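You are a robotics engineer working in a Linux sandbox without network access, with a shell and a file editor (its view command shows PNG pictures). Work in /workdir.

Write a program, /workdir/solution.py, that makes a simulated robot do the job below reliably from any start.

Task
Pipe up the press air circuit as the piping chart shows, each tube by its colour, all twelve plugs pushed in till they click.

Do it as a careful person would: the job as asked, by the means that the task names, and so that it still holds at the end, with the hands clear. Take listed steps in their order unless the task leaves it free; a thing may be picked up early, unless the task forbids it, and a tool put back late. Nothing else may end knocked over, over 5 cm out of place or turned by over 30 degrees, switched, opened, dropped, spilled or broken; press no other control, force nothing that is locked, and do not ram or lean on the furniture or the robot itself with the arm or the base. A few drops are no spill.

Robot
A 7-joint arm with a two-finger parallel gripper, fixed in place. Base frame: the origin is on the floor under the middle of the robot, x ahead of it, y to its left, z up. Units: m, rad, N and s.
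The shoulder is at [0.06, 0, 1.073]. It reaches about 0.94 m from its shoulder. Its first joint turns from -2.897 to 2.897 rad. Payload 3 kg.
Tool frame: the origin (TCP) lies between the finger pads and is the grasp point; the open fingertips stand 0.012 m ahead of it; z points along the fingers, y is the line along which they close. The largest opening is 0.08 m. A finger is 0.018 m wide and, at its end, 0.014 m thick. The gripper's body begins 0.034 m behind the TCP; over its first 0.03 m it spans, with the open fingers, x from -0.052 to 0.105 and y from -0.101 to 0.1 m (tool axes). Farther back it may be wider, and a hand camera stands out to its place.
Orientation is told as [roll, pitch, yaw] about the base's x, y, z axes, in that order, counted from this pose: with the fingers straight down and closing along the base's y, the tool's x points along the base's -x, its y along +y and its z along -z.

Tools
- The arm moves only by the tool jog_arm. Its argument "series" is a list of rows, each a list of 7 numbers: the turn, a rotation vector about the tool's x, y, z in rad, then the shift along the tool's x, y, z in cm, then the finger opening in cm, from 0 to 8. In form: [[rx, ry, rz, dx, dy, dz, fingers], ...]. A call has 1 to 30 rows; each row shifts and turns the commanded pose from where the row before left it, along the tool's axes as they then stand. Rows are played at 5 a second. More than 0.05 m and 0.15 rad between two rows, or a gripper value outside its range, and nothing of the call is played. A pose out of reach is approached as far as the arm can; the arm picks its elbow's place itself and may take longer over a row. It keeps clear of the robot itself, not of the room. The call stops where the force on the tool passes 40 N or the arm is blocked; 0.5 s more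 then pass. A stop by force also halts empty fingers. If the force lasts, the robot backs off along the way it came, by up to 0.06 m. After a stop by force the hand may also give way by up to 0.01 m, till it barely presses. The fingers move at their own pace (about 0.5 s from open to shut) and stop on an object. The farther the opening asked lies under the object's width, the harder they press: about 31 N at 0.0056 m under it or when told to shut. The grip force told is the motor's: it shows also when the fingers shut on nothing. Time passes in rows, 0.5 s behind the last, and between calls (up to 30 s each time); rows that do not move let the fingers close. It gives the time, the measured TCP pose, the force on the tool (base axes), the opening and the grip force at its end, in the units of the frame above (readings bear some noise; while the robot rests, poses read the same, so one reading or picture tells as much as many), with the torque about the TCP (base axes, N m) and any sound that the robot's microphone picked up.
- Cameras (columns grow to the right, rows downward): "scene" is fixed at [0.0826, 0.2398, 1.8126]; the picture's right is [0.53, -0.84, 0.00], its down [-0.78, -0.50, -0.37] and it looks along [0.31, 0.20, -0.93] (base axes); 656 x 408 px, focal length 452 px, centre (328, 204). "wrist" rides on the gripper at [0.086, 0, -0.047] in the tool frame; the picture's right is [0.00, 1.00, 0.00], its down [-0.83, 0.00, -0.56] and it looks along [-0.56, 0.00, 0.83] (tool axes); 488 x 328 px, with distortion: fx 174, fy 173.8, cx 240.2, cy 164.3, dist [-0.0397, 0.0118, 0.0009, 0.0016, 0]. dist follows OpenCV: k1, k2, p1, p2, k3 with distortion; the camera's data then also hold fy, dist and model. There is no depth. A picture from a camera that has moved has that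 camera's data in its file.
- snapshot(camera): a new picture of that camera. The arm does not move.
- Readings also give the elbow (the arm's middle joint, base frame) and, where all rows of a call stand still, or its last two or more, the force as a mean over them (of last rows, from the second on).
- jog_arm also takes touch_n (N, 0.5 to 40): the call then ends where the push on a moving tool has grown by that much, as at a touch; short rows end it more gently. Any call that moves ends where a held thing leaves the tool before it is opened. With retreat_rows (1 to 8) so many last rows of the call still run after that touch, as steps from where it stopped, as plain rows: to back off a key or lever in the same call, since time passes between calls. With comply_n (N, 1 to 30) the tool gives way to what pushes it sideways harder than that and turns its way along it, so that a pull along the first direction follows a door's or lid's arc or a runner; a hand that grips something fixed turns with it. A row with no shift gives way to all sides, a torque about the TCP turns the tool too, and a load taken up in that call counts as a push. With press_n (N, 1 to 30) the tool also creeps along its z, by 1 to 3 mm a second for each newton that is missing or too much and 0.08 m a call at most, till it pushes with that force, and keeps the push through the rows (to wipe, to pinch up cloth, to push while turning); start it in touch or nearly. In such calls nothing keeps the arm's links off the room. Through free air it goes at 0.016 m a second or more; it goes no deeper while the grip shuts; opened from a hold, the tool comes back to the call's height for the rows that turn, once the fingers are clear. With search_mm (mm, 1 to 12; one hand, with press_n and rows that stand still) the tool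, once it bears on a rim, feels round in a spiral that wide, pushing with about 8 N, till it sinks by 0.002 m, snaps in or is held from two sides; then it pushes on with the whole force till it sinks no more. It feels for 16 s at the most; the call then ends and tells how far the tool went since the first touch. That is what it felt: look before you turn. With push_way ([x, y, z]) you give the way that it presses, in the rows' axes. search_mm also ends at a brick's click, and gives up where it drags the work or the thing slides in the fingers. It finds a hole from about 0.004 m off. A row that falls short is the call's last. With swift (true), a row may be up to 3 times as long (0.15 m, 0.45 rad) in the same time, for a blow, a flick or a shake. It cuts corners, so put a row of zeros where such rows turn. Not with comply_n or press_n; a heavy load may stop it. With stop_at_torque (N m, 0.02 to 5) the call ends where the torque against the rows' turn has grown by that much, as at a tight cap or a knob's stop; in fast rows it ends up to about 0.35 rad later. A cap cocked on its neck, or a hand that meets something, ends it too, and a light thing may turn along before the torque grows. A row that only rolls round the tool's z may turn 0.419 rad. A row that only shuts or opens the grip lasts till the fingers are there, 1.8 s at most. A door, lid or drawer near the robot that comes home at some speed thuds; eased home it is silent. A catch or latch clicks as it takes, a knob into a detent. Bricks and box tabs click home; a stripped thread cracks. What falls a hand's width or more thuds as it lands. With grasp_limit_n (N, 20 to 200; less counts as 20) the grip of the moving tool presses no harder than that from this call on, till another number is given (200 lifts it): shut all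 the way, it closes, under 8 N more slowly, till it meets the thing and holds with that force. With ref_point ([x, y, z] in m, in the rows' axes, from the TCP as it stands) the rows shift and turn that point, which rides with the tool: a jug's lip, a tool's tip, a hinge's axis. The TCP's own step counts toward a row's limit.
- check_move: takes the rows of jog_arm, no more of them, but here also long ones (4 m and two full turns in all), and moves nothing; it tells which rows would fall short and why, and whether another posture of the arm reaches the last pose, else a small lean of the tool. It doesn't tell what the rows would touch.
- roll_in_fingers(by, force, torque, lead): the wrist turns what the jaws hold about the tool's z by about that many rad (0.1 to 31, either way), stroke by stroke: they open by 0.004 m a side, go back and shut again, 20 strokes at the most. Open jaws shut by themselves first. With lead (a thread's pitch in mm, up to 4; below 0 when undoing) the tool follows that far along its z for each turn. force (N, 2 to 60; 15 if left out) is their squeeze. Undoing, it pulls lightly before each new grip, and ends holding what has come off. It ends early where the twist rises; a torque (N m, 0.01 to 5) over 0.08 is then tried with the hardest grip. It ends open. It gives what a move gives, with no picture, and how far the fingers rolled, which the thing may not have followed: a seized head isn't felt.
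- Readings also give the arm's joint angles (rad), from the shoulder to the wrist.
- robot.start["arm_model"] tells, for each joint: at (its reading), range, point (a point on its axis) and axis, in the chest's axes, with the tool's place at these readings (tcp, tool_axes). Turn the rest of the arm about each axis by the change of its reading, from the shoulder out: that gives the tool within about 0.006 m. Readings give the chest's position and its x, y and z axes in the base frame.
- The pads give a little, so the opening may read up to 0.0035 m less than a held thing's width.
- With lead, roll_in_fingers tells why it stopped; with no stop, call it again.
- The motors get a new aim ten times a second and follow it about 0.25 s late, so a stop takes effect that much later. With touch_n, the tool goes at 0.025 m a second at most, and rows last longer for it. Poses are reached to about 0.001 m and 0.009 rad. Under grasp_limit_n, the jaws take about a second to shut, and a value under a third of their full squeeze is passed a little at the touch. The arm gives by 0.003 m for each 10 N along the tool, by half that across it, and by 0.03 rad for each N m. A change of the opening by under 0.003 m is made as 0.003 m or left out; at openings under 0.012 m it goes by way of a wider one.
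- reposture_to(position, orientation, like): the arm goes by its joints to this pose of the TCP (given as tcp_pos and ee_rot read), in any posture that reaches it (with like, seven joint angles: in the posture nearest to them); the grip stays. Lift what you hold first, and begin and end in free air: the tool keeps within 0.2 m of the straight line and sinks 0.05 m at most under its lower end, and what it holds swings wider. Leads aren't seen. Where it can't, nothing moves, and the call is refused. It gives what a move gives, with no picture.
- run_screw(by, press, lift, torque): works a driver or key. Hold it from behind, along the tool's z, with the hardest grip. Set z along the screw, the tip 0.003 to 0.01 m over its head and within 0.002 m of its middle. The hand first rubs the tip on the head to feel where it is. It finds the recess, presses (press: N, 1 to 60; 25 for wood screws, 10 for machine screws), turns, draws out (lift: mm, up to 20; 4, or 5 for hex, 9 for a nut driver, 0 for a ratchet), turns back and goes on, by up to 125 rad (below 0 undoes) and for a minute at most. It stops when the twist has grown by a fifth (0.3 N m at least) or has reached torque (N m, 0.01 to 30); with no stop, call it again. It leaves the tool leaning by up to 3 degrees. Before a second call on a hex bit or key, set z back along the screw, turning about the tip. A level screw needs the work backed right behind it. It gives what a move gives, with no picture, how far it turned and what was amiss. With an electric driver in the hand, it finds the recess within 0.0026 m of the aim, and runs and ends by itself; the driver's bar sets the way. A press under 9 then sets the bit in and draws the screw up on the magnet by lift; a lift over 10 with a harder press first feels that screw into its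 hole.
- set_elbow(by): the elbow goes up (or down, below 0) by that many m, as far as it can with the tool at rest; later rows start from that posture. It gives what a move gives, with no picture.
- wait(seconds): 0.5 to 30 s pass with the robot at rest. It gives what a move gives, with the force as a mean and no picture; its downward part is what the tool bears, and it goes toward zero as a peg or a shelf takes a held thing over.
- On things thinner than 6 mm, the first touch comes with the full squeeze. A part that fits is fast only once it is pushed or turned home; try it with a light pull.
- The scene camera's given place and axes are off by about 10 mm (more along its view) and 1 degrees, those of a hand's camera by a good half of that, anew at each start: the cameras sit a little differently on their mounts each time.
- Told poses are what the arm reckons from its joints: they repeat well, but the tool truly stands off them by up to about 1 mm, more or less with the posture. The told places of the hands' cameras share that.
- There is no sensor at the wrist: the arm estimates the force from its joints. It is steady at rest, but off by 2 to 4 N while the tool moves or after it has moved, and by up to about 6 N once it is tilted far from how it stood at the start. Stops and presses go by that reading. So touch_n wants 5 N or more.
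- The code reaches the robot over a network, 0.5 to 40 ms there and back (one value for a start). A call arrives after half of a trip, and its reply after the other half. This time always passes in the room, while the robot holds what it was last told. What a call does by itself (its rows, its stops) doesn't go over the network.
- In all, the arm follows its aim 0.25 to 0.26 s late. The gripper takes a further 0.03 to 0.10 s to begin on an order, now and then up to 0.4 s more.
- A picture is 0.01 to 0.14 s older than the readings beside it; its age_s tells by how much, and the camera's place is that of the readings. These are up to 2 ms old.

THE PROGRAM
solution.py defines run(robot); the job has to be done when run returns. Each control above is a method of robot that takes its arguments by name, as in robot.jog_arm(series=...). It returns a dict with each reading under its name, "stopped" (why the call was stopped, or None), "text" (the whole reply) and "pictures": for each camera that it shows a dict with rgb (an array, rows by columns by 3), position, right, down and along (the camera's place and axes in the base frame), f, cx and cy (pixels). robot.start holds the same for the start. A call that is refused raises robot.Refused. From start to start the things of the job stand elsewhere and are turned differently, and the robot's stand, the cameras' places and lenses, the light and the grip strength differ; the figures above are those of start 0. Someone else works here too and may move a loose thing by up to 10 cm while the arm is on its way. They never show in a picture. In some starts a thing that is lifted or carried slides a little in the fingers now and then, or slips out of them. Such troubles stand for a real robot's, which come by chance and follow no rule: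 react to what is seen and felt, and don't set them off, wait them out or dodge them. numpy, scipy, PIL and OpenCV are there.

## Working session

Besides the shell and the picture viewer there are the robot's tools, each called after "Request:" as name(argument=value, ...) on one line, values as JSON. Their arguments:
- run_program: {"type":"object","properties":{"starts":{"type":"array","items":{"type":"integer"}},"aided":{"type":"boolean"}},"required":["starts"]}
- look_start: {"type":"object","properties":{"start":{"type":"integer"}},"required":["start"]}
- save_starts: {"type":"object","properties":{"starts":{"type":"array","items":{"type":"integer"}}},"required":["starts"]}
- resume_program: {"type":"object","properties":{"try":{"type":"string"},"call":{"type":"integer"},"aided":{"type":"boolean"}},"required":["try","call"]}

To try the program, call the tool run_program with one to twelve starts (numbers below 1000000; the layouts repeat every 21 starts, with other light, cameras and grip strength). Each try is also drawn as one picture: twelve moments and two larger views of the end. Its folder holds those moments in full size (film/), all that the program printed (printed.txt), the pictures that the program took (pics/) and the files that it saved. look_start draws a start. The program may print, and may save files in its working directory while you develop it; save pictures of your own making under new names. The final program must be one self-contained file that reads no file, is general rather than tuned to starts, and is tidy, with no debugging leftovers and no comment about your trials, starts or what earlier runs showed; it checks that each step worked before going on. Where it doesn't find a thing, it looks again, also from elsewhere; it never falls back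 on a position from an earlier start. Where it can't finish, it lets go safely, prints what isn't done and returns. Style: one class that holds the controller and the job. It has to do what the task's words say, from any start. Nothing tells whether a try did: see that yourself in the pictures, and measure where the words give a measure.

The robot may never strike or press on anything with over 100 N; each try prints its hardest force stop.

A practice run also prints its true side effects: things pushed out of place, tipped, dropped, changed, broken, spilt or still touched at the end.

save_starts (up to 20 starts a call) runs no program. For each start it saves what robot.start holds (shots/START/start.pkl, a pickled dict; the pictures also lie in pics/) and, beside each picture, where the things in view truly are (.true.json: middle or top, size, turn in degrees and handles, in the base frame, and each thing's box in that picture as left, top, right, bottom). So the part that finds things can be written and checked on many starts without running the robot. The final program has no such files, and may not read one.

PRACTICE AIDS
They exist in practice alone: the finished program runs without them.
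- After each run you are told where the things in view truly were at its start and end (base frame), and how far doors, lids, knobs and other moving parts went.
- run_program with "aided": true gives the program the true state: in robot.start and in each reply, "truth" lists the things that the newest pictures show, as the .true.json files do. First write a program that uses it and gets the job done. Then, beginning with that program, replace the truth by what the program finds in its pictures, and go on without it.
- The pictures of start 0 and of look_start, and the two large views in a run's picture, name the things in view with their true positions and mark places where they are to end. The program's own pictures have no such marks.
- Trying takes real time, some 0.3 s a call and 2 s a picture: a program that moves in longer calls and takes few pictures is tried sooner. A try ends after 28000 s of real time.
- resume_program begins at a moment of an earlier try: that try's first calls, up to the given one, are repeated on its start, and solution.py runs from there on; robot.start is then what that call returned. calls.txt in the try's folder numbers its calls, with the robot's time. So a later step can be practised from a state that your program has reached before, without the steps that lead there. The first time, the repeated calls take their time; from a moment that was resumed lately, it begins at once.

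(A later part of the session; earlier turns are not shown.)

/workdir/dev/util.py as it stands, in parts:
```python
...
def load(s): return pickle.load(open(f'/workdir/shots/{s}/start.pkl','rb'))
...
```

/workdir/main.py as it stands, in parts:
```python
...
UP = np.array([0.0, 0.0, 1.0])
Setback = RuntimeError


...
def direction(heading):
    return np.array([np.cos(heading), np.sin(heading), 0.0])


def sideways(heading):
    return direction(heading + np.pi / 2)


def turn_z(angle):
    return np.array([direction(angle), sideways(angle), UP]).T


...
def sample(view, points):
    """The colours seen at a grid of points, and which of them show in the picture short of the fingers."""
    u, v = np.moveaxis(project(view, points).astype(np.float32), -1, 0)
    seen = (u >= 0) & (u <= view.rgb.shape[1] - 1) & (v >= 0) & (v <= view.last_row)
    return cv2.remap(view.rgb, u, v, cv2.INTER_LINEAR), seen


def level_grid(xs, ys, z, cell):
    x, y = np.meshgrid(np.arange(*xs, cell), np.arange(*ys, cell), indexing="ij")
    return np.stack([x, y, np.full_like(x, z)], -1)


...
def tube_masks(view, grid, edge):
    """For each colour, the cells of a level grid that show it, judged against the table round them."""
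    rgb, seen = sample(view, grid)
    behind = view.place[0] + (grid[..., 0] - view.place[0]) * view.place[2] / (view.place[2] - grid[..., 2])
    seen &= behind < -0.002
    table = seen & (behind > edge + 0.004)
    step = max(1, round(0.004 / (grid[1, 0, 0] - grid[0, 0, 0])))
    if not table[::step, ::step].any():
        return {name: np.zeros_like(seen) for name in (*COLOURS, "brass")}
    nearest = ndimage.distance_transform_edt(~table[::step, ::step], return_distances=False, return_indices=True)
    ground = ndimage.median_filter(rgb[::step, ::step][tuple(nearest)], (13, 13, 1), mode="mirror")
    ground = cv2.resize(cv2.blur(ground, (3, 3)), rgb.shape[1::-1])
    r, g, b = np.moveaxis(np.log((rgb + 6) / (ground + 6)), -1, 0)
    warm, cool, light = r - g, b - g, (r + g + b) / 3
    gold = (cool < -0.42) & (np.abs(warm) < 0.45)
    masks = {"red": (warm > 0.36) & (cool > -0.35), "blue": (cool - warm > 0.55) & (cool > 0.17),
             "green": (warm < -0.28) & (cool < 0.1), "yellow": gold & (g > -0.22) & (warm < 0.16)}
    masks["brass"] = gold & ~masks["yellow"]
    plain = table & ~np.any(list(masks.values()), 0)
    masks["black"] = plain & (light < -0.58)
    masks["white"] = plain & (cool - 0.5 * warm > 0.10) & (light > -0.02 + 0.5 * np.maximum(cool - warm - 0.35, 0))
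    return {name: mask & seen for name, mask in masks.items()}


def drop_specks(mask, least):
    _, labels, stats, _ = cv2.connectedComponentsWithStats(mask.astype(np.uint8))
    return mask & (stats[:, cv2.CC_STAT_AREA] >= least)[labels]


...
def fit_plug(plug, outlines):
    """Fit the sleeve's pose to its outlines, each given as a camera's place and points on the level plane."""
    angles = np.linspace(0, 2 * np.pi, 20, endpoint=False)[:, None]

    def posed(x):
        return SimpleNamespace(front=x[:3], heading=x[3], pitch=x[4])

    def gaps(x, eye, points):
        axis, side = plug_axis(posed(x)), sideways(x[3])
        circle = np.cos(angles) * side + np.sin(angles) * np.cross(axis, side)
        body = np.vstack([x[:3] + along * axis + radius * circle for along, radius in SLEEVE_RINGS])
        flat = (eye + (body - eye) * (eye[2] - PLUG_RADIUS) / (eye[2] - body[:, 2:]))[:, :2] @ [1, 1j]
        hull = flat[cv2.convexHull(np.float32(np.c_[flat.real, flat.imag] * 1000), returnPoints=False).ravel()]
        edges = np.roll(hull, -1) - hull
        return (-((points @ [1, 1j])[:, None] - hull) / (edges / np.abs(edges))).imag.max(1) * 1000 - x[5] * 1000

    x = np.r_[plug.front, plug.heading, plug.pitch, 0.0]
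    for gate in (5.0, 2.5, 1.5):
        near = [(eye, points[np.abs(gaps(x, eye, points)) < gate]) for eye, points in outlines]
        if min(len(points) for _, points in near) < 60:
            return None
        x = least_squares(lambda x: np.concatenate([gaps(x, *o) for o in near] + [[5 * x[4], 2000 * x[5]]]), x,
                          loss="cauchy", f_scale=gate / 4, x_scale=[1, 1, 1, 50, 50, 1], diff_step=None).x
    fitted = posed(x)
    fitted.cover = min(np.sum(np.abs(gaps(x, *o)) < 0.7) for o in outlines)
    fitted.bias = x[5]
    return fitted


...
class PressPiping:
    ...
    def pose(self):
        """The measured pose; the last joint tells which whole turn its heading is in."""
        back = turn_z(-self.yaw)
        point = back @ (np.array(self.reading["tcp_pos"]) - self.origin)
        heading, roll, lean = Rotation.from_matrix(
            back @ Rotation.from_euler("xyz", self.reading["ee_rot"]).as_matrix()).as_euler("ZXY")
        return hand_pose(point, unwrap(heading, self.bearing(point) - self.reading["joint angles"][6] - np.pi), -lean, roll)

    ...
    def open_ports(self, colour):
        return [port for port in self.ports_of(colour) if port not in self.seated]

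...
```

```bash
cd /workdir && sed -n 400,1000p main.py
```

```text
        start = self.pose()
        start, end = at_height(start, max(start[2], TRAVEL_Z)), at_height(goal, max(goal[2], TRAVEL_Z))
        middle = (start + end) / 2
        reach = [np.linalg.norm((p[:3] - self.shoulder())[:2]) for p in (start, middle, end)]
        outward = min(0.38, (reach[0] + reach[2]) / 2) - reach[1]
        detour = [shifted(middle, outward * direction(self.bearing(middle)))] if outward > 0.02 else []
        self.move(start, *detour, end, goal)

    def set_fingers(self, opening):
        self.opening = opening
        self.play([self.aim] * 3)
        return self.reading["gripper_width"]

    def lower(self, goal):
        """Go down gently to the goal or to the first touch; returns the pose reached."""
        for touch in (6, 9):
            self.aim = self.pose()
            if not self.play([goal], step=0.004, touch_n=touch) or self.pose()[2] < goal[2] + 0.004:
                break
        return self.pose()

    def look(self):
        view = place_view(make_view(self.robot.snapshot(camera="wrist")["pictures"]["wrist"]),
                          self.origin, self.yaw, self.mount)
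        pose = self.pose()
        view.last_row = project(view, pose[:3] + hand_axes(pose) @ [0.009, 0.0, 0.012])[1] - 4
        return view

    def look_from(self, pose):
        self.move(pose, pose)
        return self.look()

    # -- finding the row of ports

    def set_frame(self, point, heading):
        self.origin = self.origin + turn_z(self.yaw) @ point
        self.yaw = unwrap(self.yaw + heading, -np.pi)

    def rough_rows(self):
        """Guesses at the row, from the start's pictures and then from a look round."""
        def guess(picture):
            return spot_row(place_view(make_view(picture), self.origin, self.yaw, np.zeros(6)), self.shoulder())

        for camera in ("scene", "wrist"):
            yield guess(self.robot.start["pictures"][camera])
        for bearing in np.radians([45, 0, -45, -90, -45, 0, 45, 90]) :
            heading = unwrap(bearing - self.yaw, -np.pi)
            self.travel(at_height(hand_pose(self.shoulder() + 0.38 * direction(heading), heading, 0.15), 0.36))
            for camera in ("wrist", "scene"):
                yield guess(self.robot.snapshot(camera=camera)["pictures"][camera])

    def find_row(self):
        for rough in self.rough_rows():
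            if rough is None:
                continue
            self.set_frame(*rough)
            for y in (0.0, 0.06):
                self.travel(hand_pose([-0.18, y, 0.22], 0.0, 0.3))
                match = match_row(self.look())
                if match:
                    self.set_frame(*match)
                    if self.calibrate():
                        return True
                    break
        return False

    def calibrate(self):
        """Look at the rings from many sides; solve for the row's place and the camera's mount together."""
        stations = ((-0.06, 0.26, 0.10, 0.0, 0.35, 0.0), (-0.08, 0.12, 0.12, 0.7, 0.1, 0.0),
                    (-0.06, 0.10, 0.13, -0.6, 0.55, 0.0), (-0.07, 0.0, 0.13, 0.0, 0.3, 0.4),
                    (-0.06, 0.0, 0.10, 0.0, 0.0, 0.0), (-0.06, 0.0, 0.13, 0.0, 0.6, 0.0),
                    (-0.07, 0.0, 0.13, 0.0, 0.3, -0.4), (-0.06, -0.10, 0.13, 0.6, 0.55, 0.0),
                    (-0.08, -0.12, 0.12, -0.7, 0.1, 0.0), (-0.06, -0.26, 0.10, 0.0, 0.35, 0.0))
        views = [self.look()] + [self.look_from(np.array(station)) for station in stations]
        ports = np.c_[np.zeros(12), PORT_Y, np.full(12, PORT_Z)]
        x = np.r_[self.origin, self.yaw, self.mount]
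        for gate in (0.025, 0.006):
            sightings = []
            for view in views:
                pixels = find_rings(place_view(view, x[:3], x[3], x[4:]), gate + 0.015)
                if len(pixels):
                    miss = np.linalg.norm(cast(view, pixels, 0, 0.0)[:, None] - ports, axis=2)
                    sightings.append((view, ports[miss.argmin(1)][miss.min(1) < gate], pixels[miss.min(1) < gate]))
            if sum(len(pixels) for _, _, pixels in sightings) < 30:
                return False
            fit = least_squares(lambda x: np.concatenate(
                [(project(place_view(view, x[:3], x[3], x[4:]), points) - pixels).ravel()
                 for view, points, pixels in sightings]), x, loss="soft_l1", f_scale=0.5, x_scale=0.001)
            x = fit.x
        if np.median(np.abs(fit.fun)) > 0.6:
            return False
        self.origin, self.yaw, self.mount = x[:3], x[3], x[4:]
        return True

    # -- finding the tubes

    def ports_of(self, colour):
        """The right-hand port comes first: from there the wrist has room to turn the other plug round."""
        return [port for port in reversed(range(12)) if self.piping[port] == colour]

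    def open_ports(self, colour):
        return [port for port in self.ports_of(colour) if port not in self.seated]

    def survey(self):
        """Map the table from above: where each tube lies or hangs, and its loose plugs."""
        self.opening = 0.08
        stations = (-0.28, 0.0, 0.28) if self.pose()[1] < 0 else (0.28, 0.0, -0.28)
        views = []
        for y in stations:
            station = hand_pose([-0.16, y, 0.22], 0.0, -0.32)
            while not self.reaches(station) and station[0] > -0.25:
                station[0] -= 0.01
            self.travel(station)
            views.append(self.look())
        self.map_tubes(views)

    def map_tubes(self, views):
        def mosaic(z):
            grid = level_grid((-0.38, 0.0), (-0.58, 0.58), z, 0.001)
            borders = np.sort([view.place[1] for view in views])
            borders = [0, *np.searchsorted(grid[0, :, 1], (borders[1:] + borders[:-1]) / 2), grid.shape[1]]
            masks = {}
            for view, left, right in zip(sorted(views, key=lambda v: v.place[1]), borders, borders[1:]):
                for name, mask in tube_masks(view, grid[:, left:right], self.edge).items():
                    masks[name] = np.hstack([masks[name], mask]) if name in masks else mask
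            return grid, {name: drop_specks(mask, 15 if name == "brass" else 50) for name, mask in masks.items()}

        grid, low = mosaic(0.005)
        _, high = mosaic(PORT_Z - 0.002)
        x = grid[..., 0]
        for colour in COLOURS:
            loose_ends = len(self.open_ports(colour))
            lying = low[colour] & (x < (-1.0, -0.12, 0.0)[loose_ends])
            hanging = high[colour] & (x > (-0.25, -0.12, 1.0)[loose_ends])
            self.tubes[colour] = SimpleNamespace(
                lying=grid[lying][:, :2], hanging=grid[hanging][:, :2],
                pieces=ndimage.label(low[colour], np.ones((3, 3)))[1],
                plugs=find_plugs(lying, low["brass"], grid)[:loose_ends])
        self.stems = grid[low["brass"]][:, :2]
        self.debug_maps = (low, high)

    def others(self, colour, kind):
        return np.vstack([getattr(tube, kind) for name, tube in self.tubes.items() if name != colour])

    def room_from(self, colour):
        """A function that gives, for points, how far the other tubes are from each, up to 0.06 m."""
        tree = cKDTree(np.vstack([self.others(colour, "lying"), self.others(colour, "hanging"), [[9.0, 9.0]]]))
        return lambda points: np.minimum(tree.query(np.atleast_2d(points)[:, :2])[0], 0.06)

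    def failures_at(self, point):
        return sum(np.linalg.norm(point[:2] - spot[:2]) < 0.015 for spot in self.failed_spots)

    def grasp_cost(self, colour, point, pose):
        """How awkward it is to put the open fingers down astride a point; None if it can't be done."""
        if not (self.reaches(pose) and clears_blocks(pose)):
            return None
        lying, hanging, heading = self.others(colour, "lying"), self.others(colour, "hanging"), pose[3]
        if (points_in_box(lying, point, heading, (-0.011, 0.011), JAW / 2 + FINGER_THICK) > 8
                or points_in_box(hanging, point, heading, (-0.022, 0.008), JAW / 2 + FINGER_THICK + 0.008) > 8):
            return None
        return (0.7 * (points_in_box(lying, point, heading, (-0.016, 0.016), JAW / 2 + FINGER_THICK + 0.005) > 8)
                + 1.5 * (points_in_box(hanging, point, heading, (-0.12, -0.07), 0.025) > 8)
                + 0.5 * (points_in_box(hanging, point, heading, (-0.05, 0.03), 0.1) > 8)
                + 2.0 * self.failures_at(point))

    def plug_grasp(self, colour, plug):
        """The pose that takes a plug from behind, as low as the table allows."""
        point, tilt = grip_point(plug), min(WORK_TILT + plug.pitch, WORK_TILT + 0.03)
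        second = len(self.open_ports(colour)) == 1
        heading = unwrap(plug.heading, -0.6) if second else self.wrist_heading(point, plug.heading)
        pose = hand_pose(point, heading, tilt)
        depth = max(0.004, (tip_depth(tilt) - point[2]) / np.cos(tilt))
        return shifted(pose, -depth * hand_axes(pose)[:, 2])

    # -- choosing what to do next

    def plug_choices(self):
        """The plugs that can be taken now, the best first."""
        choices = []
        waiting = [colour for colour in COLOURS if len(self.open_ports(colour)) == 2]
        for colour, tube in self.tubes.items():
            for plug in tube.plugs:
                cost = self.grasp_cost(colour, grip_point(plug), self.plug_grasp(colour, plug))
                if cost is None or self.failures_at(grip_point(plug)) >= 2:
                    continue
                if colour in waiting:
                    right, left = self.ports_of(colour)
                    encloses = any(left < self.ports_of(other)[0] < right for other in waiting)
                    cost += 3 + 1.5 * min(tube.pieces - 1, 2) + 1.0 * encloses - 6 * min(p.front[0] for p in tube.plugs)
                    cost += 0.1 * abs(self.plug_grasp(colour, plug)[3] + 1)
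                choices.append((cost, colour, plug))
        return [choice[1:] for choice in sorted(choices, key=lambda choice: choice[0])]

    def hemmed_in(self, colour):
        """Whether a loose tube lies so near the blocks that the hand gets at neither plug."""
        tube = self.tubes[colour]
        if len(self.open_ports(colour)) < 2 or not len(tube.lying) or tube.lying[:, 0].min() < -0.16:
            return False
        grasps = [self.plug_grasp(colour, plug) for plug in tube.plugs]
        return not any(clears_blocks(pose) and self.reaches(pose) for pose in grasps)

    def tube_spots(self, colour):
        """Points along the middle of a lying tube, about 0.01 m apart, each with the tube's heading there."""
        points = self.tubes[colour].lying
        spots = []
        for point in points[::7]:
            near = points[np.linalg.norm(points - point, axis=1) < 0.013]
            middle = near.mean(0)
            if len(near) > 80 and all(np.linalg.norm(middle - spot[:2]) > 0.01 for spot, _ in spots):
                along = np.linalg.eigh(np.cov(near.T))[1][:, 1]
                spots.append((np.r_[middle, 0.0], np.arctan2(along[1], along[0])))
        return spots

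    def step(self):
        """Do the most useful next thing; False if there is none."""
        for colour in COLOURS:
            if self.hemmed_in(colour) and self.rake(colour):
                return True
        choices = self.plug_choices()
        if choices:
            self.connect(*choices[0])
            return True
        left = [colour for colour in COLOURS if self.open_ports(colour)]
        left.sort(key=lambda colour: self.tubes[colour].pieces)
        return any(self.shift(colour) for colour in left) or any(self.rake(colour) for colour in left)

    # -- making room

    def rake(self, colour):
        """Draw one end of a loose tube away from the blocks with the shut fingers."""
        tube, room, options = self.tubes[colour], self.room_from(colour), []
        if len(self.open_ports(colour)) < 2 or not len(tube.lying):
            return False
        ends = tube.lying[[tube.lying[:, 1].argmin(), tube.lying[:, 1].argmax()]]
        everything = np.vstack([tube.lying, self.others(colour, "lying")])
        for spot, _ in self.tube_spots(colour):
            end = ends[np.linalg.norm(ends - spot[:2], axis=1).argmin()]
            inward = np.linalg.norm(end - spot[:2])
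            beside = tube.lying[np.abs(tube.lying[:, 1] - spot[1]) < 0.016]
            start = hand_pose([beside[:, 0].max() + 0.011, spot[1], tip_depth(WORK_TILT) + 0.001], 0.0, WORK_TILT)
            if inward < 0.03 or not clears_blocks(start) or points_in_box(everything, start, 0.0, (-0.007, 0.013), 0.016) > 8:
                continue
            pull = 0.012 + max(0.03, (end[0] + 0.15) * (1 - 3.0 * inward))
            crossed = points_in_box(self.others(colour, "hanging"), start, 0.0, (-pull - 0.02, 0.015), 0.03) > 8
            cost = 15 * abs(inward - 0.07) - 25 * room([-0.15, end[1]])[0] + 4 * crossed + 3 * self.failures_at(spot)
            options.append((cost, spot, start, pull))
        if not options:
            return False
        _, spot, start, pull = min(options, key=lambda option: option[0])
        if self.failures_at(spot) >= 2:
            return False
        print(f"drawing the {colour} tube away from the blocks")
        self.failed_spots.append(spot)
        self.opening = 0.0
        self.travel(at_height(start, 0.035))
        if self.lower(shifted(start, -0.003 * UP))[2] > start[2] + 0.003:
            raise Setback("the fingers did not get down behind the tube")
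        low = shifted(self.pose(), 0.0012 * UP)
        self.play([low, low])
        self.play([shifted(low, [-pull, 0, 0])], step=0.005, touch_n=15)
        self.move(shifted(self.pose(), [0.008, 0, 0]), at_height(self.pose(), TRAVEL_Z))
        return True

    def free_place(self, colour, spot, grasp):
        """The hand's pose that puts a tube, held at a spot, down where its plugs have the most room."""
        tube, room, options = self.tubes[colour], self.room_from(colour), []
        points = np.c_[tube.lying[::15], np.zeros(len(tube.lying[::15]))]
        if len(self.open_ports(colour)) == 1:
            port = np.array([-0.03, PORT_Y[self.ports_of(colour)[0]], 0.0])
            out = spot - port
            for slant in np.radians(np.arange(20, 61, 5)):
                turn = np.pi - slant - unwrap(np.arctan2(out[1], out[0]), 0.0)
                tail = port + TUBE_SPAN * direction(np.pi - slant)
                goal = hand_pose(port + 0.98 * turn_z(turn) @ out + grasp[2] * UP, grasp[3] + 1.3 * turn, grasp[4])
                options.append((-room(tail)[0] + 0.01 * abs(slant - 0.65) + 0.04 * (abs(turn) < 0.1), goal))
        else:
            along = np.linalg.eigh(np.cov(points[:, :2].T))[1][:, 1]
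            ends = points[[np.argmin(points[:, :2] @ along), np.argmax(points[:, :2] @ along)]]
            square = unwrap(2 * (np.pi / 2 - np.arctan2(along[1], along[0])), -np.pi) / 2
            for turn in square + np.array([-0.4, -0.2, 0.0, 0.2, 0.4]):
                shape, tips = ((p - spot) @ turn_z(turn).T for p in (points, ends))
                for place in level_grid((self.edge + 0.04, -0.12), (-0.36, 0.37), 0.0, 0.03).reshape(-1, 3):
                    laid = tips + place
                    if laid[:, 0].min() > self.edge + 0.03 and laid[:, 0].max() < -0.13 and np.abs(laid[:, 1]).max() < 0.48:
                        cost = -room(laid).sum() - room(shape + place).mean() + 0.03 * np.linalg.norm(place - spot)
                        options.append((cost, hand_pose(place + grasp[2] * UP, grasp[3] + turn, grasp[4])))
        options = [option for option in options if self.reaches(option[1]) and clears_blocks(option[1])]
        return min(options, key=lambda option: option[0])[1] if options else None

    def shift(self, colour):
        """Take a tube wherever the fingers fit round it and lay it where its plugs are free."""
        anchored, options = len(self.open_ports(colour)) == 1, []
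        for spot, heading in self.tube_spots(colour):
            if anchored:
                awry = abs(np.linalg.norm(spot[:2] - [0.0, PORT_Y[self.ports_of(colour)[0]]]) - 0.26)
            else:
                awry = np.linalg.norm(spot[:2] - self.tubes[colour].lying.mean(0))
            for way in (heading, heading + np.pi):
                grasp = hand_pose(spot + tip_depth(0.0) * UP, self.wrist_heading(spot, way), 0.0)
                cost = self.grasp_cost(colour, spot, grasp)
                if cost is not None and self.failures_at(spot) < 2:
                    middling = abs(grasp[3] - self.bearing(spot) - WRIST_TURN.mean())
                    options.append((cost + 20 * awry + 0.2 * middling, spot, grasp))
        for _, spot, grasp in sorted(options, key=lambda option: option[0])[:6]:
            goal = self.free_place(colour, spot, grasp)
            if goal is None:
                continue
            print(f"laying the {colour} tube where its plugs are free")
            self.failed_spots.append(spot)
            self.opening = JAW
            self.travel(at_height(grasp, 0.035))
            self.lower(shifted(grasp, -0.002 * UP))
            if self.set_fingers(0.0) < 0.002:
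                raise Setback(f"the fingers missed the {colour} tube")
            lift = 0.06 if anchored else 0.13 + np.linalg.norm(spot[:2] - self.tubes[colour].lying.mean(0))
            self.move(at_height(grasp, lift), at_height(goal, lift), at_height(goal, 0.035), step=0.03)
            self.lower(shifted(goal, 0.002 * UP))
            self.let_go()
            return True
        return False

    # -- one plug

    def measure(self, colour, plug):
        """Look closely at a plug from two sides; returns its pose, and checks the room for the fingers."""
        grasp, point = self.plug_grasp(colour, plug), grip_point(plug)
        grid = level_grid(point[0] + np.array([-0.07, 0.07]), point[1] + np.array([-0.07, 0.07]), PLUG_RADIUS, 0.0004)
        outward = sideways(plug.heading) * (-1 if sideways(plug.heading)[0] > 0 else 1)
        outlines, strangers = [], []
        for aside in (0.06, -0.04):
            station = hand_pose(point + aside * outward + 0.035 * direction(plug.heading), grasp[3], 0.05)
            station[2] = 0.07
            while not clears_blocks(station):
                station[2] += 0.01
            if not self.reaches(station):
                station = at_height(shifted(grasp, aside * outward), station[2] + 0.02)
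            self.move(station) if outlines else self.travel(station)
            view = self.look()
            masks = tube_masks(view, grid, self.edge)
            body = ndimage.binary_fill_holes(drop_specks(ndimage.binary_closing(masks[colour], iterations=2), 300))
            outlines.append((view.place, grid[body & ~ndimage.binary_erosion(body)][:, :2]))
            strangers.append(np.any([drop_specks(masks[name], 150) for name in COLOURS if name != colour], 0))
            if len(outlines) == 1:
                seen = find_plugs(body, masks["brass"], grid)
                seen = [p for p in seen if np.cos(p.heading - plug.heading) > 0.9 and np.linalg.norm(p.front - plug.front) < 0.025]
        fitted = fit_plug(seen[0], outlines) if seen else None
        if fitted is None or fitted.cover < 80:
            raise Setback(f"the {colour} plug is not where it was seen")
        if abs(fitted.pitch) < 0.05 and fitted.front[2] < PLUG_RADIUS + 0.0015:
            fitted.front[2], fitted.pitch = PLUG_RADIUS, 0.0
        in_the_way = grid[strangers[0] & strangers[1]][:, :2]
        if points_in_box(in_the_way, grip_point(fitted), fitted.heading, (-0.009, 0.009), JAW / 2 + FINGER_THICK - 0.002) > 60:
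            raise Setback(f"another tube is in the way at the {colour} plug")
        return fitted

    def pick(self, colour, plug):
        """Grip a plug; returns the grasp pose, and the stem's tip and the plug's tilt as the hand holds them."""
        self.opening = JAW
        plug = self.measure(colour, plug)
        grasp = self.plug_grasp(colour, plug)
        if not clears_blocks(shifted(grasp, [-0.003, 0, 0])):
            raise Setback(f"the {colour} plug lies too near the blocks")
        self.move(at_height(grasp, self.pose()[2]), shifted(grasp, 0.018 * UP))
        on_table = grasp[2] < tip_depth(grasp[4]) + 0.001
        reached = self.lower(shifted(grasp, -0.0025 * on_table * UP))
        if reached[2] > grasp[2] + (0.0025 if on_table else 0.004):
            raise Setback(f"the fingers did not get down round the {colour} plug")
        if not self.holds_plug(self.set_fingers(0.0)):
            raise Setback(f"the fingers missed the {colour} plug")
        held = self.pose()
        tip = hand_axes(held).T @ (plug.front + STEM * plug_axis(plug) - held[:3]) * [1, 0, 1]
        return held, SimpleNamespace(tip=tip, tilt=held[4] - plug.pitch)

    @staticmethod
    def holds_plug(width):
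        return 0.0105 < width < 0.0155

    def laying_slant(self, colour, port):
        """The slant, to the left of straight out, at which the far plug comes down clear of other tubes."""
        room = self.room_from(colour)

        def cost(slant):
            line = np.array([-0.03, PORT_Y[port], 0.0]) + np.linspace(0.4, 1, 7)[:, None] * TUBE_SPAN * direction(np.pi - slant)
            gaps = room(line)
            return -gaps[-1] - 0.5 * gaps[-2] - 0.3 * gaps.mean() + 0.02 * abs(slant - 0.6)

        return min(np.radians(np.arange(26, 51, 4)), key=cost)

    def carry_path(self, colour, port, held, ready):
        """The way from the grasp to the port: a first plug lifts its tube clear and lays it out again."""
        over = at_height(ready, 0.10)
        if len(self.open_ports(colour)) == 1:
            return [at_height(held, 0.06), at_height((held + over) / 2, 0.10), over, ready]
        heading = -1.35 * self.laying_slant(colour, port)
        peeled = at_height(shifted(held, -0.08 * direction(held[3])), HANG_Z)
        peeled[0] = np.clip(peeled[0], self.edge + 0.08, -0.10)
        landed = hand_pose(over[:3], heading, over[4])
        hanging = at_height(shifted(landed, -0.08 * direction(heading)), HANG_Z)
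        return [at_height(held, 0.05), peeled, hanging, at_height(hanging, 0.24), landed, at_height(ready, 0.08), ready]

    def connect(self, colour, plug):
        port = self.open_ports(colour)[0]
        self.failed_spots.append(grip_point(plug))
        held, hold = self.pick(colour, plug)
        square = hand_pose([0.0, PORT_Y[port], PORT_Z], 0.0, max(hold.tilt, WORK_TILT - 0.02))
        square = shifted(square, -hand_axes(square) @ hold.tip)
        path = self.carry_path(colour, port, held, shifted(square, [-0.014, 0, 0]))
        self.move(*path, step=0.035)
        if not self.holds_plug(self.reading["gripper_width"]):
            raise Setback(f"the {colour} plug slipped in the fingers")
        if self.insert(square):
            self.seated.add(port)
            self.failed_spots.pop()
            print(f"{colour} plug clicked into {PORT_NAMES[port]}")
        else:
            print(f"the {colour} plug did not go into {PORT_NAMES[port]}; putting it back")
            self.play([shifted(self.aim, [-0.012, 0, 0])])
            self.move(*path[::-1], at_height(held, 0.035), step=0.035)
            self.lower(shifted(held, 0.003 * UP))
        self.let_go()

    def tap(self, square, spot, face):
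        """Come in at a spot, always by the same path, till the plug bears; returns its depth and true spot."""
        def at(x, y=0.0, z=0.0):
            return shifted(square, [x, spot[0] + y, spot[1] + z])

        back = shifted(self.aim, [min(0.0, square[0] + face - 0.005 - self.aim[0]), 0, 0])
        if self.play([back, at(face - 0.009, 0.003, 0.003), at(face - 0.009, 0.003, 0.003), at(face - 0.005), at(face - 0.003)]):
            raise Setback("the hand met something in front of the port")
        self.aim[0] = self.pose()[0]
        for depth in face + np.arange(0.0032, 0.024, 0.0015):
            stopped = self.play([at(depth)], step=0.0025)
            landed = (self.pose() - square)[:3]
            if stopped or self.clicked or depth - landed[0] > 0.002:
                break
        return landed[0], landed[1:]

    def insert(self, square):
        """Feel for the hole, likeliest place first, and push the plug home; True once it has clicked."""
        cell, play = 0.00025, 0.0009
        spots = level_grid((-0.005, 0.0051), (-0.006, 0.0061), 0.0, cell)[..., :2]
        expected = np.sum(self.hole_offsets + [np.array([0.0, -0.0008])], 0) / (len(self.hole_offsets) + 1)
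        belief = (1 + np.sum(((spots - expected) / [0.0007, 0.0012]) ** 2, -1) / 4) ** -3
        self.clicked = False
        self.aim = self.pose()
        wanted = expected + [0.003, 0.002]
        face, landed = self.tap(square, wanted, -0.002)
        drift = landed - wanted
        for _ in range(24):
            if self.clicked:
                break
            wanted = spots[np.unravel_index(ndimage.gaussian_filter(belief, 0.6 * play / cell).argmax(), belief.shape)]
            depth, landed = self.tap(square, wanted - drift, face)
            if depth > face + 0.0012:
                self.push_home(square, face)
                break
            drift += 0.7 * (landed - wanted)
            face = min(face, depth)
            belief *= 1 - 0.95 / (1 + (np.linalg.norm(spots - landed, axis=-1) / play) ** 6)
        if self.clicked:
            self.hole_offsets.append((self.pose() - square)[1:3])
        return self.clicked

    def push_home(self, square, face):
        for depth in face + STEM + np.array([0.002, 0.004, 0.006, 0.008, 0.0095, 0.011, 0.0125]):
            if self.clicked or self.play([shifted(self.aim, [square[0] + depth - self.aim[0], 0, 0])], step=0.003):
                break
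        ease = self.pose()[0] + 0.002 - self.aim[0]
        self.play([shifted(self.aim, [min(ease, 0.0), 0, 0])])

    def let_go(self):
        """Open just enough to pass between neighbouring plugs, and rise."""
        self.set_fingers(JAW)
        self.aim = self.pose()
        self.play([shifted(self.aim, [-0.002, 0, 0.02]), at_height(shifted(self.aim, [-0.006, 0, 0]), max(self.aim[2] + 0.02, TRAVEL_Z))])

    def recover(self):
        """After a setback: put down whatever is held, low over the table, and rise."""
        self.aim = self.pose()
        if self.opening == 0 and self.reading["gripper_width"] > 0.002 and self.aim[2] > 0.03:
            clear = at_height(self.aim, max(self.aim[2], 0.10))
            place = hand_pose([np.clip(clear[0], self.edge + 0.08, -0.13), clear[1], clear[2]], clear[3], min(clear[4], 0.25))
            self.play([clear, place, at_height(place, 0.06)], step=0.03)
            self.lower(at_height(self.pose(), 0.022))
        self.let_go()

    # -- the job

    def run(self):
        if not self.find_row():
            print("not done: the row of ports was not found")
            return
        idle = 0
        for _ in range(60):
            if len(self.seated) == 12 or idle >= 3:
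                break
            try:
                self.survey()
                idle = 0 if self.step() else idle + 1
            except Setback as setback:
                print(f"{setback}; looking again")
                self.recover()
        self.survey()
        for port in sorted(set(range(12)) - self.seated):
            print(f"not done: no {self.piping[port]} plug in {PORT_NAMES[port]}")


def run(robot):
    PressPiping(robot).run()
```

```bash
cd /workdir && cat t.py; cat dev/util.py; cat solution.py | head -80
```

```text
from main import *
from dev.util import load
import pickle,time
np.set_printoptions(suppress=True,linewidth=200,precision=3)
for s in range(20):
    d=load(s); o=[]
    for c in ['scene','wrist']:
        r=spot_row(place_view(make_view(d['pictures'][c]),BENCH_HEIGHT*UP,0.,np.zeros(6)),SHOULDER-BENCH_HEIGHT*UP)
        o.append('None' if r is None else f'{r[0][:2]} {np.degrees(r[1]):.0f}')
    print(s,*o,end=' | ')
print()
C=pickle.load(open('dev/cal.pkl','rb')); ims=[]
PAL=dict(red=(0,0,255),yellow=(0,255,255),blue=(255,80,0),green=(0,200,0),black=(0,0,0),white=(255,255,255),brass=(0,120,200))
for s in [0,1,4,8,13,18]:
    L=pickle.load(open(f'runs/004_start{s}/log.pkl','rb'))
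    fix,o,yaw,_,_=C[s]
    J=PressPiping(SimpleNamespace(start=load(s))); J.origin=o-PORT_Z*UP; J.yaw=yaw; J.mount=fix
    W=[place_view(make_view(d['pictures']['wrist']),J.origin,yaw,fix) for d in L[11:14]]
    t0=time.time(); J.map_tubes(W); low=J.debug_maps[0]
    im=np.full(low['red'].shape+(3,),128,np.uint8)
    for k,m in low.items(): im[m]=PAL[k]
    for c,t in J.tubes.items():
        for p in t.plugs:
            f=lambda q:(int((q[1]+0.58)*1000),int((q[0]+0.38)*1000))
            cv2.arrowedLine(im,f(p.front),f(p.front+0.03*direction(p.heading)),(255,0,255),1)
    print(s,round(time.time()-t0,1),{c:(t.pieces,[round(float(p.score),2) for p in t.plugs]) for c,t in J.tubes.items()},[c for c in COLOURS if J.hemmed_in(c)],[c for c,p in J.plug_choices()])
    ims.append(im[::-1,::-1][:,90:-90])
cv2.imwrite('v/a.png',np.vstack([np.hstack(ims[i:i+2]) for i in (0,2,4)]))
import cv2,numpy as np,pickle,json
def load(s): return pickle.load(open(f'/workdir/shots/{s}/start.pkl','rb'))
def ray(p,u,v):
    d=p['along']+p['right']*(u-p['cx'])/p['f']+p['down']*(v-p['cy'])/p['f']; return d
def onplane(p,u,v,z):
    d=ray(p,u,v); return p['position']+d*(z-p['position'][2])/d[2]
def undist(p,uv):
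    uv=np.asarray(uv,float).reshape(-1,1,2)
    K=np.array([[p['f'],0,p['cx']],[0,p.get('fy',p['f']),p['cy']],[0,0,1]])
    return cv2.undistortPoints(uv,K,np.array(p.get('dist',np.zeros(5)),float)).reshape(-1,2)
def rays(p,uv):
    x=undist(p,uv); d=p['along']+x[:,:1]*p['right']+x[:,1:]*p['down']; return d/np.linalg.norm(d,axis=1,keepdims=True)
def tri(obs):
    A=0;b=0
    for o,d in obs:
        M=np.eye(3)-np.outer(d,d);A=A+M;b=b+M@o
    return np.linalg.solve(A,b)
import sys,os,time
sys.path.insert(0,'/workdir/dev')
from base import *
from vis import *
def run(robot):
    a=Arm(robot); a.open=0
    fix,o,yaw=pickle.load(open('/workdir/dev/cal10.pkl','rb')); n,t=axes(yaw); tilt=0.3
    R=ori(yaw,tilt); P=o+PORT_T[11]*t
    off=-(0.7548-0.747)/np.cos(tilt)*R[:,2]
    F=np.array([t,n,UP]); rng=np.random.default_rng(0)
    def rep(): log('RES',(F@(a.p-off-P)*1000).round(1),(F@(a.pose()[0]-off-P)*1000).round(1),(F@a.last['wrist_force']).round(1),a.last['gripper_width'],extra(a.last)[30:],[k for k in a.last if 'sound' in k or 'hear' in k])
    shapes={'plain':[(0,-6,0),(0,-6,0),(0,-3,0),(0,0,0)],
      'diag':[(4,-8,4),(4,-8,4),(0,-4,0),(0,-2,0),(0,0,0)],
      'diag_slow':[(4,-8,4),(4,-8,4),(2,-6,2),(0,-4,0),(0,-4,0),(0,-3,0),(0,-2,0),(0,-1,0),(0,0,0)],
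      'dither':[(3,-6,3),(3,-6,3),(-2,-6,-2),(-2,-6,-2),(1,-6,1),(1,-6,1),(0,-6,0),(0,-3,0),(0,0,0)],
      'long':[(0,-20,0),(0,-20,0),(0,-10,0),(0,-5,0),(0,0,0)]}
    for k in [11,6]:
      P=o+PORT_T[k]*t
      a.go(P+off-0.045*n,R)
      for name,sh in shapes.items():
        E=[]
        for i in range(7):
            Q=P+off-0.030*n+0.001*(rng.uniform(-1.5,1.5)*t+rng.uniform(-1.5,1.5)*UP)
            path(a,[Q+0.001*np.array(s)@F for s in sh],R)
            E.append(F@(a.pose()[0]-Q)*1000)
        log('RES',k,name,np.mean(E,0).round(2),np.std(E,0).round(2))
    P=o+PORT_T[11]*t; a.go(P+off-0.045*n,R)
    want=np.array([0.1,-1.4]); c=want.copy()
    for i in range(10):
        Q=P+off-0.0225*n+0.001*(c[0]*t+c[1]*UP)
        path(a,[a.p-0.004*n]+[Q+0.001*np.array(s)@F for s in [(4,-10,4),(4,-10,4),(0,-6,0),(0,-4,0),(0,-2,0),(0,0,0)]],R); rep()
        x=F@(a.pose()[0]-off-P)*1000
        if x[1]>-24.4: break
        c+=want-x[[0,2]]
    for i in range(14):
        a.go(a.p+0.0015*n); rep()
        if np.array(a.last['wrist_force'])@n<-30: break
    a.snap()
    for i in range(10):
        a.go(a.p-0.002*n); rep()
        if np.array(a.last['wrist_force'])@n>3: break
    a.grip(2.4); a.snap()
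    a.go(a.pose()[0]+0.04*UP,R); a.snap()
    a.go(P-0.05*n+0.05*t+0.04*UP,ori(yaw-0.8,0.1)); a.snap()
    a.go(o-0.2*n-0.15*t+0.2*UP,ori(yaw,-0.25)); a.grip(8); a.snap(); a.snap('scene')
    a.save()
```

View /workdir/start0/pics/000_scene.png

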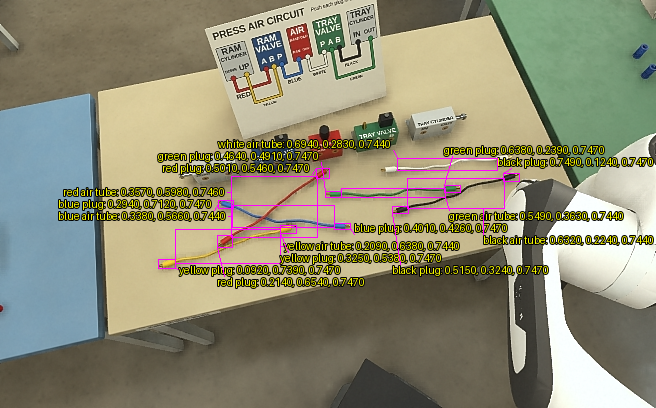

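View /workdir/v/a.png

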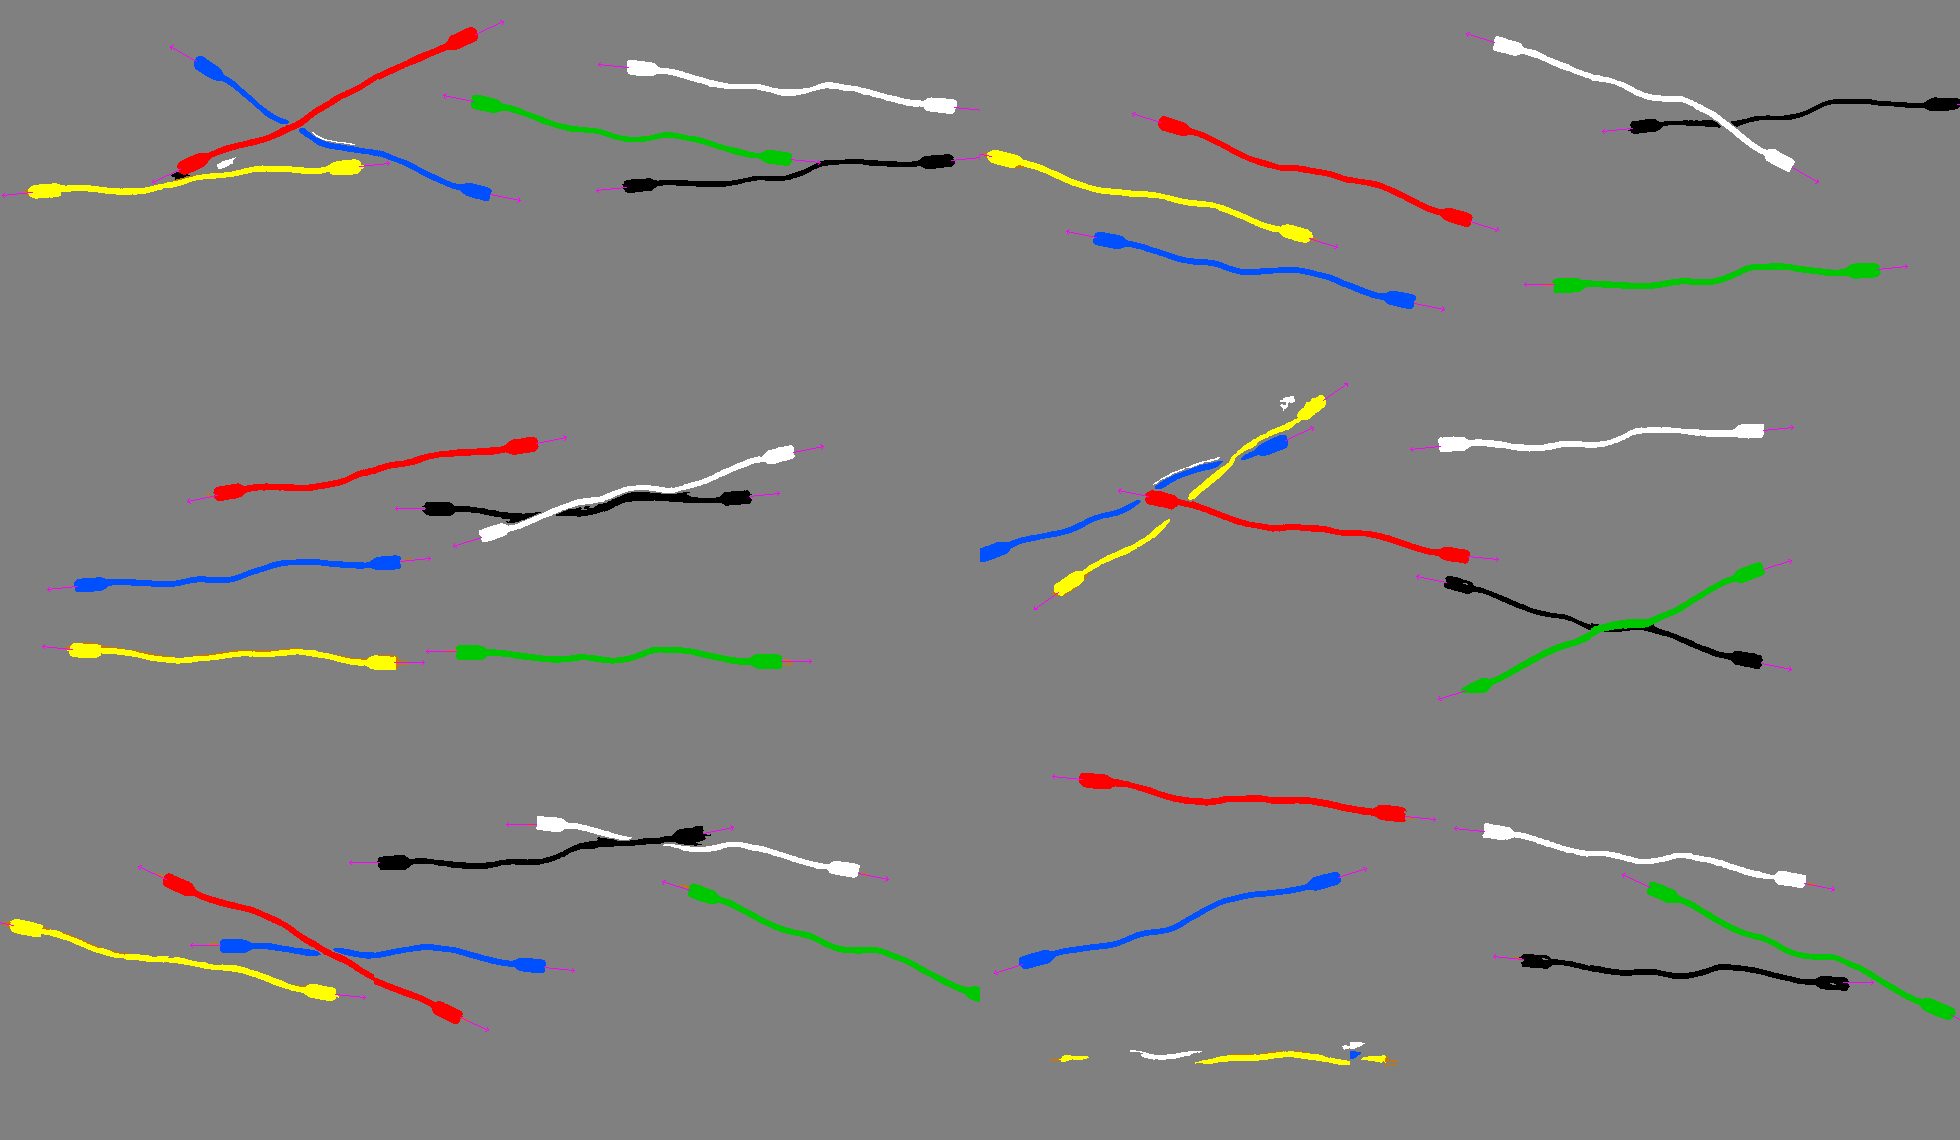

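```bash
cd /workdir && python - <<'E'
s=open('main.py').read()
old=s[s.index("    nearest = ndimage.distance_transform_edt"):s.index("def drop_specks")]
new='''    coarse, bare = rgb[::step, ::step], table[::step, ::step]
    tint = np.log(coarse + 6) - np.log(coarse[..., 1:2] + 6)
    bare = bare & (np.linalg.norm(tint - np.median(tint[bare], 0), axis=-1) < 0.15)
    nearest = ndimage.distance_transform_edt(~ndimage.binary_erosion(bare, border_value=1),
                                             return_distances=False, return_indices=True)
    ground = ndimage.median_filter(coarse[tuple(nearest)], (13, 13, 1), mode="mirror")
    ground = cv2.resize(cv2.blur(ground, (3, 3)), rgb.shape[1::-1])
    r, g, b = np.moveaxis(np.log((rgb + 6) / (ground + 6)), -1, 0)
    warm, cool, light = r - g, b - g, (r + g + b) / 3
    gold = (cool < -0.42) & (np.abs(warm) < 0.45)
    masks = {"red": (warm > 0.36) & (cool > -0.35), "blue": (cool - warm > 0.55) & (cool > 0.17),
             "green": (warm < -0.28) & (cool < 0.1), "yellow": gold & (g > -0.22) & (warm < 0.16)}
    masks["brass"] = gold & ~masks["yellow"]
    plain = table & ~np.any(list(masks.values()), 0)
    masks["black"] = plain & (light < -0.58)
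    masks["white"] = plain & (cool - 0.5 * warm > 0.10) & (light > -0.02 + 0.5 * np.maximum(cool - warm - 0.35, 0))
    core = np.ones((round(0.75 * step),) * 2, bool)
    masks["white"] = ndimage.binary_opening(masks["white"], core)
    return {name: mask & seen for name, mask in masks.items()}


'''
s=s.replace(old,new)
s=s.replace("np.radians([45, 0, -45, -90, -45, 0, 45, 90]) :","np.radians([45, 0, -45, -90, -45, 0, 45, 90]):").replace(", diff_step=None","")
s=s.replace("Setback = RuntimeError\n",'''

class Setback(Exception):
    """A step did not work; the table has to be looked at again."""
''')
open('main.py','w').write(s)
E
cat > dev/tail.py <<'E'


# ================================================================ DEV ONLY
import builtins, pickle, time, traceback, os
np.set_printoptions(suppress=True, linewidth=200, precision=2)
_LOG = open('log.txt', 'w')
_R = [None]
def log(*a):
    builtins.print(f'[{_R[0].n:4d} {_R[0].t:6.1f}]' if _R[0] else '', *a, file=_LOG, flush=True)
_SAID = []
def print(*a):
    log('SAY', *a); _SAID.append(' '.join(map(str, a)))
PAL = dict(red=(0,0,255), yellow=(0,255,255), blue=(255,80,0), green=(0,200,0), black=(0,0,0), white=(255,255,255), brass=(0,120,200))

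class Spy:
    def __init__(s, robot):
        s.r = robot; s.start = robot.start; s.Refused = robot.Refused; s.n = 0; s.t = 0; s.truth = robot.start.get('truth'); s.pics = 0
    def __getattr__(s, name):
        f = getattr(s.r, name)
        def g(**k):
            o = f(**k); s.n += 1; s.t = o.get('time_s', s.t)
            if o.get('truth') is not None and name == 'snapshot': s.truth = o['truth']
            if o.get('stopped') and 'touch_n' not in k: log('STOPPED', o['stopped'])
            if o.get('heard'): log('HEARD', o['heard'])
            return o
        return g

def P6(p): return np.r_[p[:3] * 1000, np.degrees(p[3:])].round(1)

class Dev(PressPiping):
    k = 0
    def F(s): return (turn_z(-s.yaw) @ np.array(s.reading['wrist_force'])).round(1)
    def look(s):
        v = super().look(); v.n = s.robot.n; s.views = getattr(s, 'views', [])[-12:] + [v]; return v
    def dump(s, name, views, **more):
        pickle.dump(dict(views=[SimpleNamespace(**{**vars(v), 'rgb': v.rgb.astype(np.uint8)}) for v in views], origin=s.origin, yaw=s.yaw, mount=s.mount,
                         seated=set(s.seated), edge=s.edge, **more), open(f'{name}_{s.robot.n:04d}.pkl', 'wb'))
    def calibrate(s):
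        ok = super().calibrate(); log('CAL', ok, s.origin * 1000, np.degrees(s.yaw), s.mount * 1000); return ok
    def survey(s):
        pickle.dump({k: v for k, v in vars(s).items() if k in ('origin', 'yaw', 'mount', 'edge', 'piping', 'seated', 'failed_spots', 'hole_offsets')}, open(f'state_{s.robot.n:04d}.pkl', 'wb'))
        log('SURVEY'); super().survey()
    def map_tubes(s, views):
        s.dump('survey', views)
        super().map_tubes(views)
        rgb = None
        grid = level_grid((-0.38, 0.06), (-0.58, 0.58), 0.005, 0.001)
        vs = sorted(views, key=lambda v: v.place[1]); ys = np.array([v.place[1] for v in vs])
        idx = np.abs(grid[0, :, 1][:, None] - ys).argmin(1)
        rgb = np.zeros(grid.shape, np.uint8)
        for i, v in enumerate(vs): rgb[:, idx == i] = sample(v, grid)[0][:, idx == i, ::-1]
        im = np.full(grid.shape, 128, np.uint8)
        f = lambda q: (int((q[1] + 0.58) * 1000), int((q[0] + 0.38) * 1000))
        for c, t in s.tubes.items():
            for pts, w in ((t.hanging, 0.5), (t.lying, 1)):
                ij = np.round((pts - [-0.38, -0.58]) * 1000).astype(int); im[ij[:, 0], ij[:, 1]] = np.array(PAL[c]) * w + 128 * (1 - w)
        for c, t in s.tubes.items():
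            for p in t.plugs: cv2.arrowedLine(im, f(p.front), f(p.front + 0.03 * direction(p.heading)), (255, 0, 255), 1)
        cv2.imwrite(f'map_{s.robot.n:04d}.png', np.vstack([rgb[::-1, ::-1], im[::-1, ::-1]]))
        log('MAP', {c: (t.pieces, [(int(p.front[0] * 1000), int(p.front[1] * 1000), int(np.degrees(p.heading)), round(float(p.score), 2)) for p in t.plugs]) for c, t in s.tubes.items() if s.open_ports(c)})
    def measure(s, colour, plug):
        log('MEASURE', colour, plug.front * 1000, np.degrees(plug.heading).round())
        try: f = super().measure(colour, plug)
        finally: s.dump('measure', s.views[-2:], colour=colour, plug=plug)
        tr = ''
        if s.robot.truth:
            T = s.robot.truth; T = T if isinstance(T, list) else list(T.values())
            c = [turn_z(-s.yaw) @ (np.array(t.get('middle', t.get('top'))) - s.origin) - f.front for t in T if t['name'].startswith(colour + ' plug')]
            if c:
                d = min(c, key=np.linalg.norm); tr = np.array([d @ direction(f.heading), d @ sideways(f.heading), d[2]]) * 1000
        log('FIT', f.front * 1000, np.degrees([f.heading, f.pitch]), f.cover, round(f.bias * 1000, 2), 'truth', tr)
        return f
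    def lower(s, goal):
        p = super().lower(goal); log('LOWER', P6(goal), P6(p - goal), s.F(), s.reading['stopped']); return p
    def pick(s, colour, plug):
        held, hold = super().pick(colour, plug)
        log('HELD', P6(held), hold.tip * 1000, np.degrees(hold.tilt).round(1), s.reading['gripper_width'], s.reading['gripper_force']); return held, hold
    def insert(s, square):
        log('INSERT', P6(square), P6(s.pose() - square), s.F(), s.reading['gripper_width'])
        if SNAP: s.dump('hand', [s.look()], pose=s.pose())
        ok = super().insert(square); log('INSERTED', ok, P6(s.pose() - square), s.F(), s.reading['gripper_width']); return ok
    def tap(s, square, spot, face):
        d, l = super().tap(square, spot, face); log(' tap', spot * 1000, 'depth %.2f' % (d * 1000), l * 1000, np.degrees((s.pose() - square)[3:]), s.F(), s.reading['gripper_width']); return d, l

SNAP = True
RESUME = None
def run(robot):
    spy = Spy(robot); _R[0] = spy
    job = Dev(spy)
    if RESUME:
        vars(job).update(pickle.load(open(RESUME, 'rb'))); job.find_row = lambda: True; job.aim = job.pose()
    t0 = time.process_time()
    try: job.run()
    except Exception: log(traceback.format_exc()); builtins.print(traceback.format_exc()[-600:])
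    odd = [x for x in _SAID if 'clicked into' not in x]
    builtins.print(f'seated {len(job.seated)} calls {spy.n} t {spy.t:.0f} cpu {time.process_time()-t0:.0f}', '|'.join(odd)[:700])
E
cat > mk.sh <<'E'
#!/bin/bash
cd /workdir && cat main.py dev/tail.py > solution.py && python -c "import ast;ast.parse(open('solution.py').read())"
E
chmod +x mk.sh; ./mk.sh; python t.py | tail -6; head -c 700 shots/0/*wrist*.true.json 2>/dev/null || ls shots/0 shots/0/*
```

```text
0 0.7 {'red': (1, [1.27, 1.22]), 'yellow': (1, [1.35, 1.27]), 'blue': (2, [1.26, 1.24]), 'green': (1, [1.28, 1.27]), 'black': (2, [1.27, 1.26]), 'white': (1, [1.27, 1.26])} [] ['white', 'yellow', 'black', 'black']
1 0.7 {'red': (1, [1.27, 1.27]), 'yellow': (1, [1.38, 1.36]), 'blue': (1, [1.25, 1.24]), 'green': (1, [1.37, 1.24]), 'black': (2, [1.26, 1.2]), 'white': (1, [1.27, 1.26])} [] ['white', 'red', 'blue', 'black', 'yellow', 'green', 'green', 'black']
4 0.7 {'red': (1, [1.34, 1.24]), 'yellow': (1, [1.42, 1.34]), 'blue': (1, [1.36, 1.25]), 'green': (1, [1.39, 1.36]), 'black': (2, [1.28, 1.26]), 'white': (1, [1.27, 1.26])} ['red'] ['blue', 'blue', 'black', 'green', 'yellow', 'green']
8 0.7 {'red': (1, [1.26, 1.2]), 'yellow': (2, [1.36, 1.22]), 'blue': (3, [1.27, 1.21]), 'green': (1, [1.27, 1.14]), 'black': (2, [1.27, 1.24]), 'white': (1, [1.27, 1.25])} ['white'] ['green', 'green', 'black', 'yellow']
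13 0.7 {'red': (1, [1.37, 1.34]), 'yellow': (1, [1.4, 1.26]), 'blue': (2, [1.32, 1.28]), 'green': (1, [1.32, 1.23]), 'black': (1, [1.26, 1.11]), 'white': (2, [1.36, 1.32])} ['black', 'white'] ['red', 'green', 'yellow', 'green', 'blue']
18 0.6 {'red': (1, [1.24, 1.21]), 'yellow': (1, [1.35, 1.31]), 'blue': (1, [1.27, 1.24]), 'green': (1, [1.27, 1.22]), 'black': (1, [1.34, 1.26]), 'white': (1, [1.37, 1.27])} ['red'] ['white', 'blue', 'blue', 'black', 'green', 'yellow', 'green']
shots/0/start.pkl

shots/0:
pics
start.pkl

shots/0/pics:
000_scene.json
000_scene.png
000_scene.true.json
000_wrist.json
000_wrist.png
000_wrist.true.json
```

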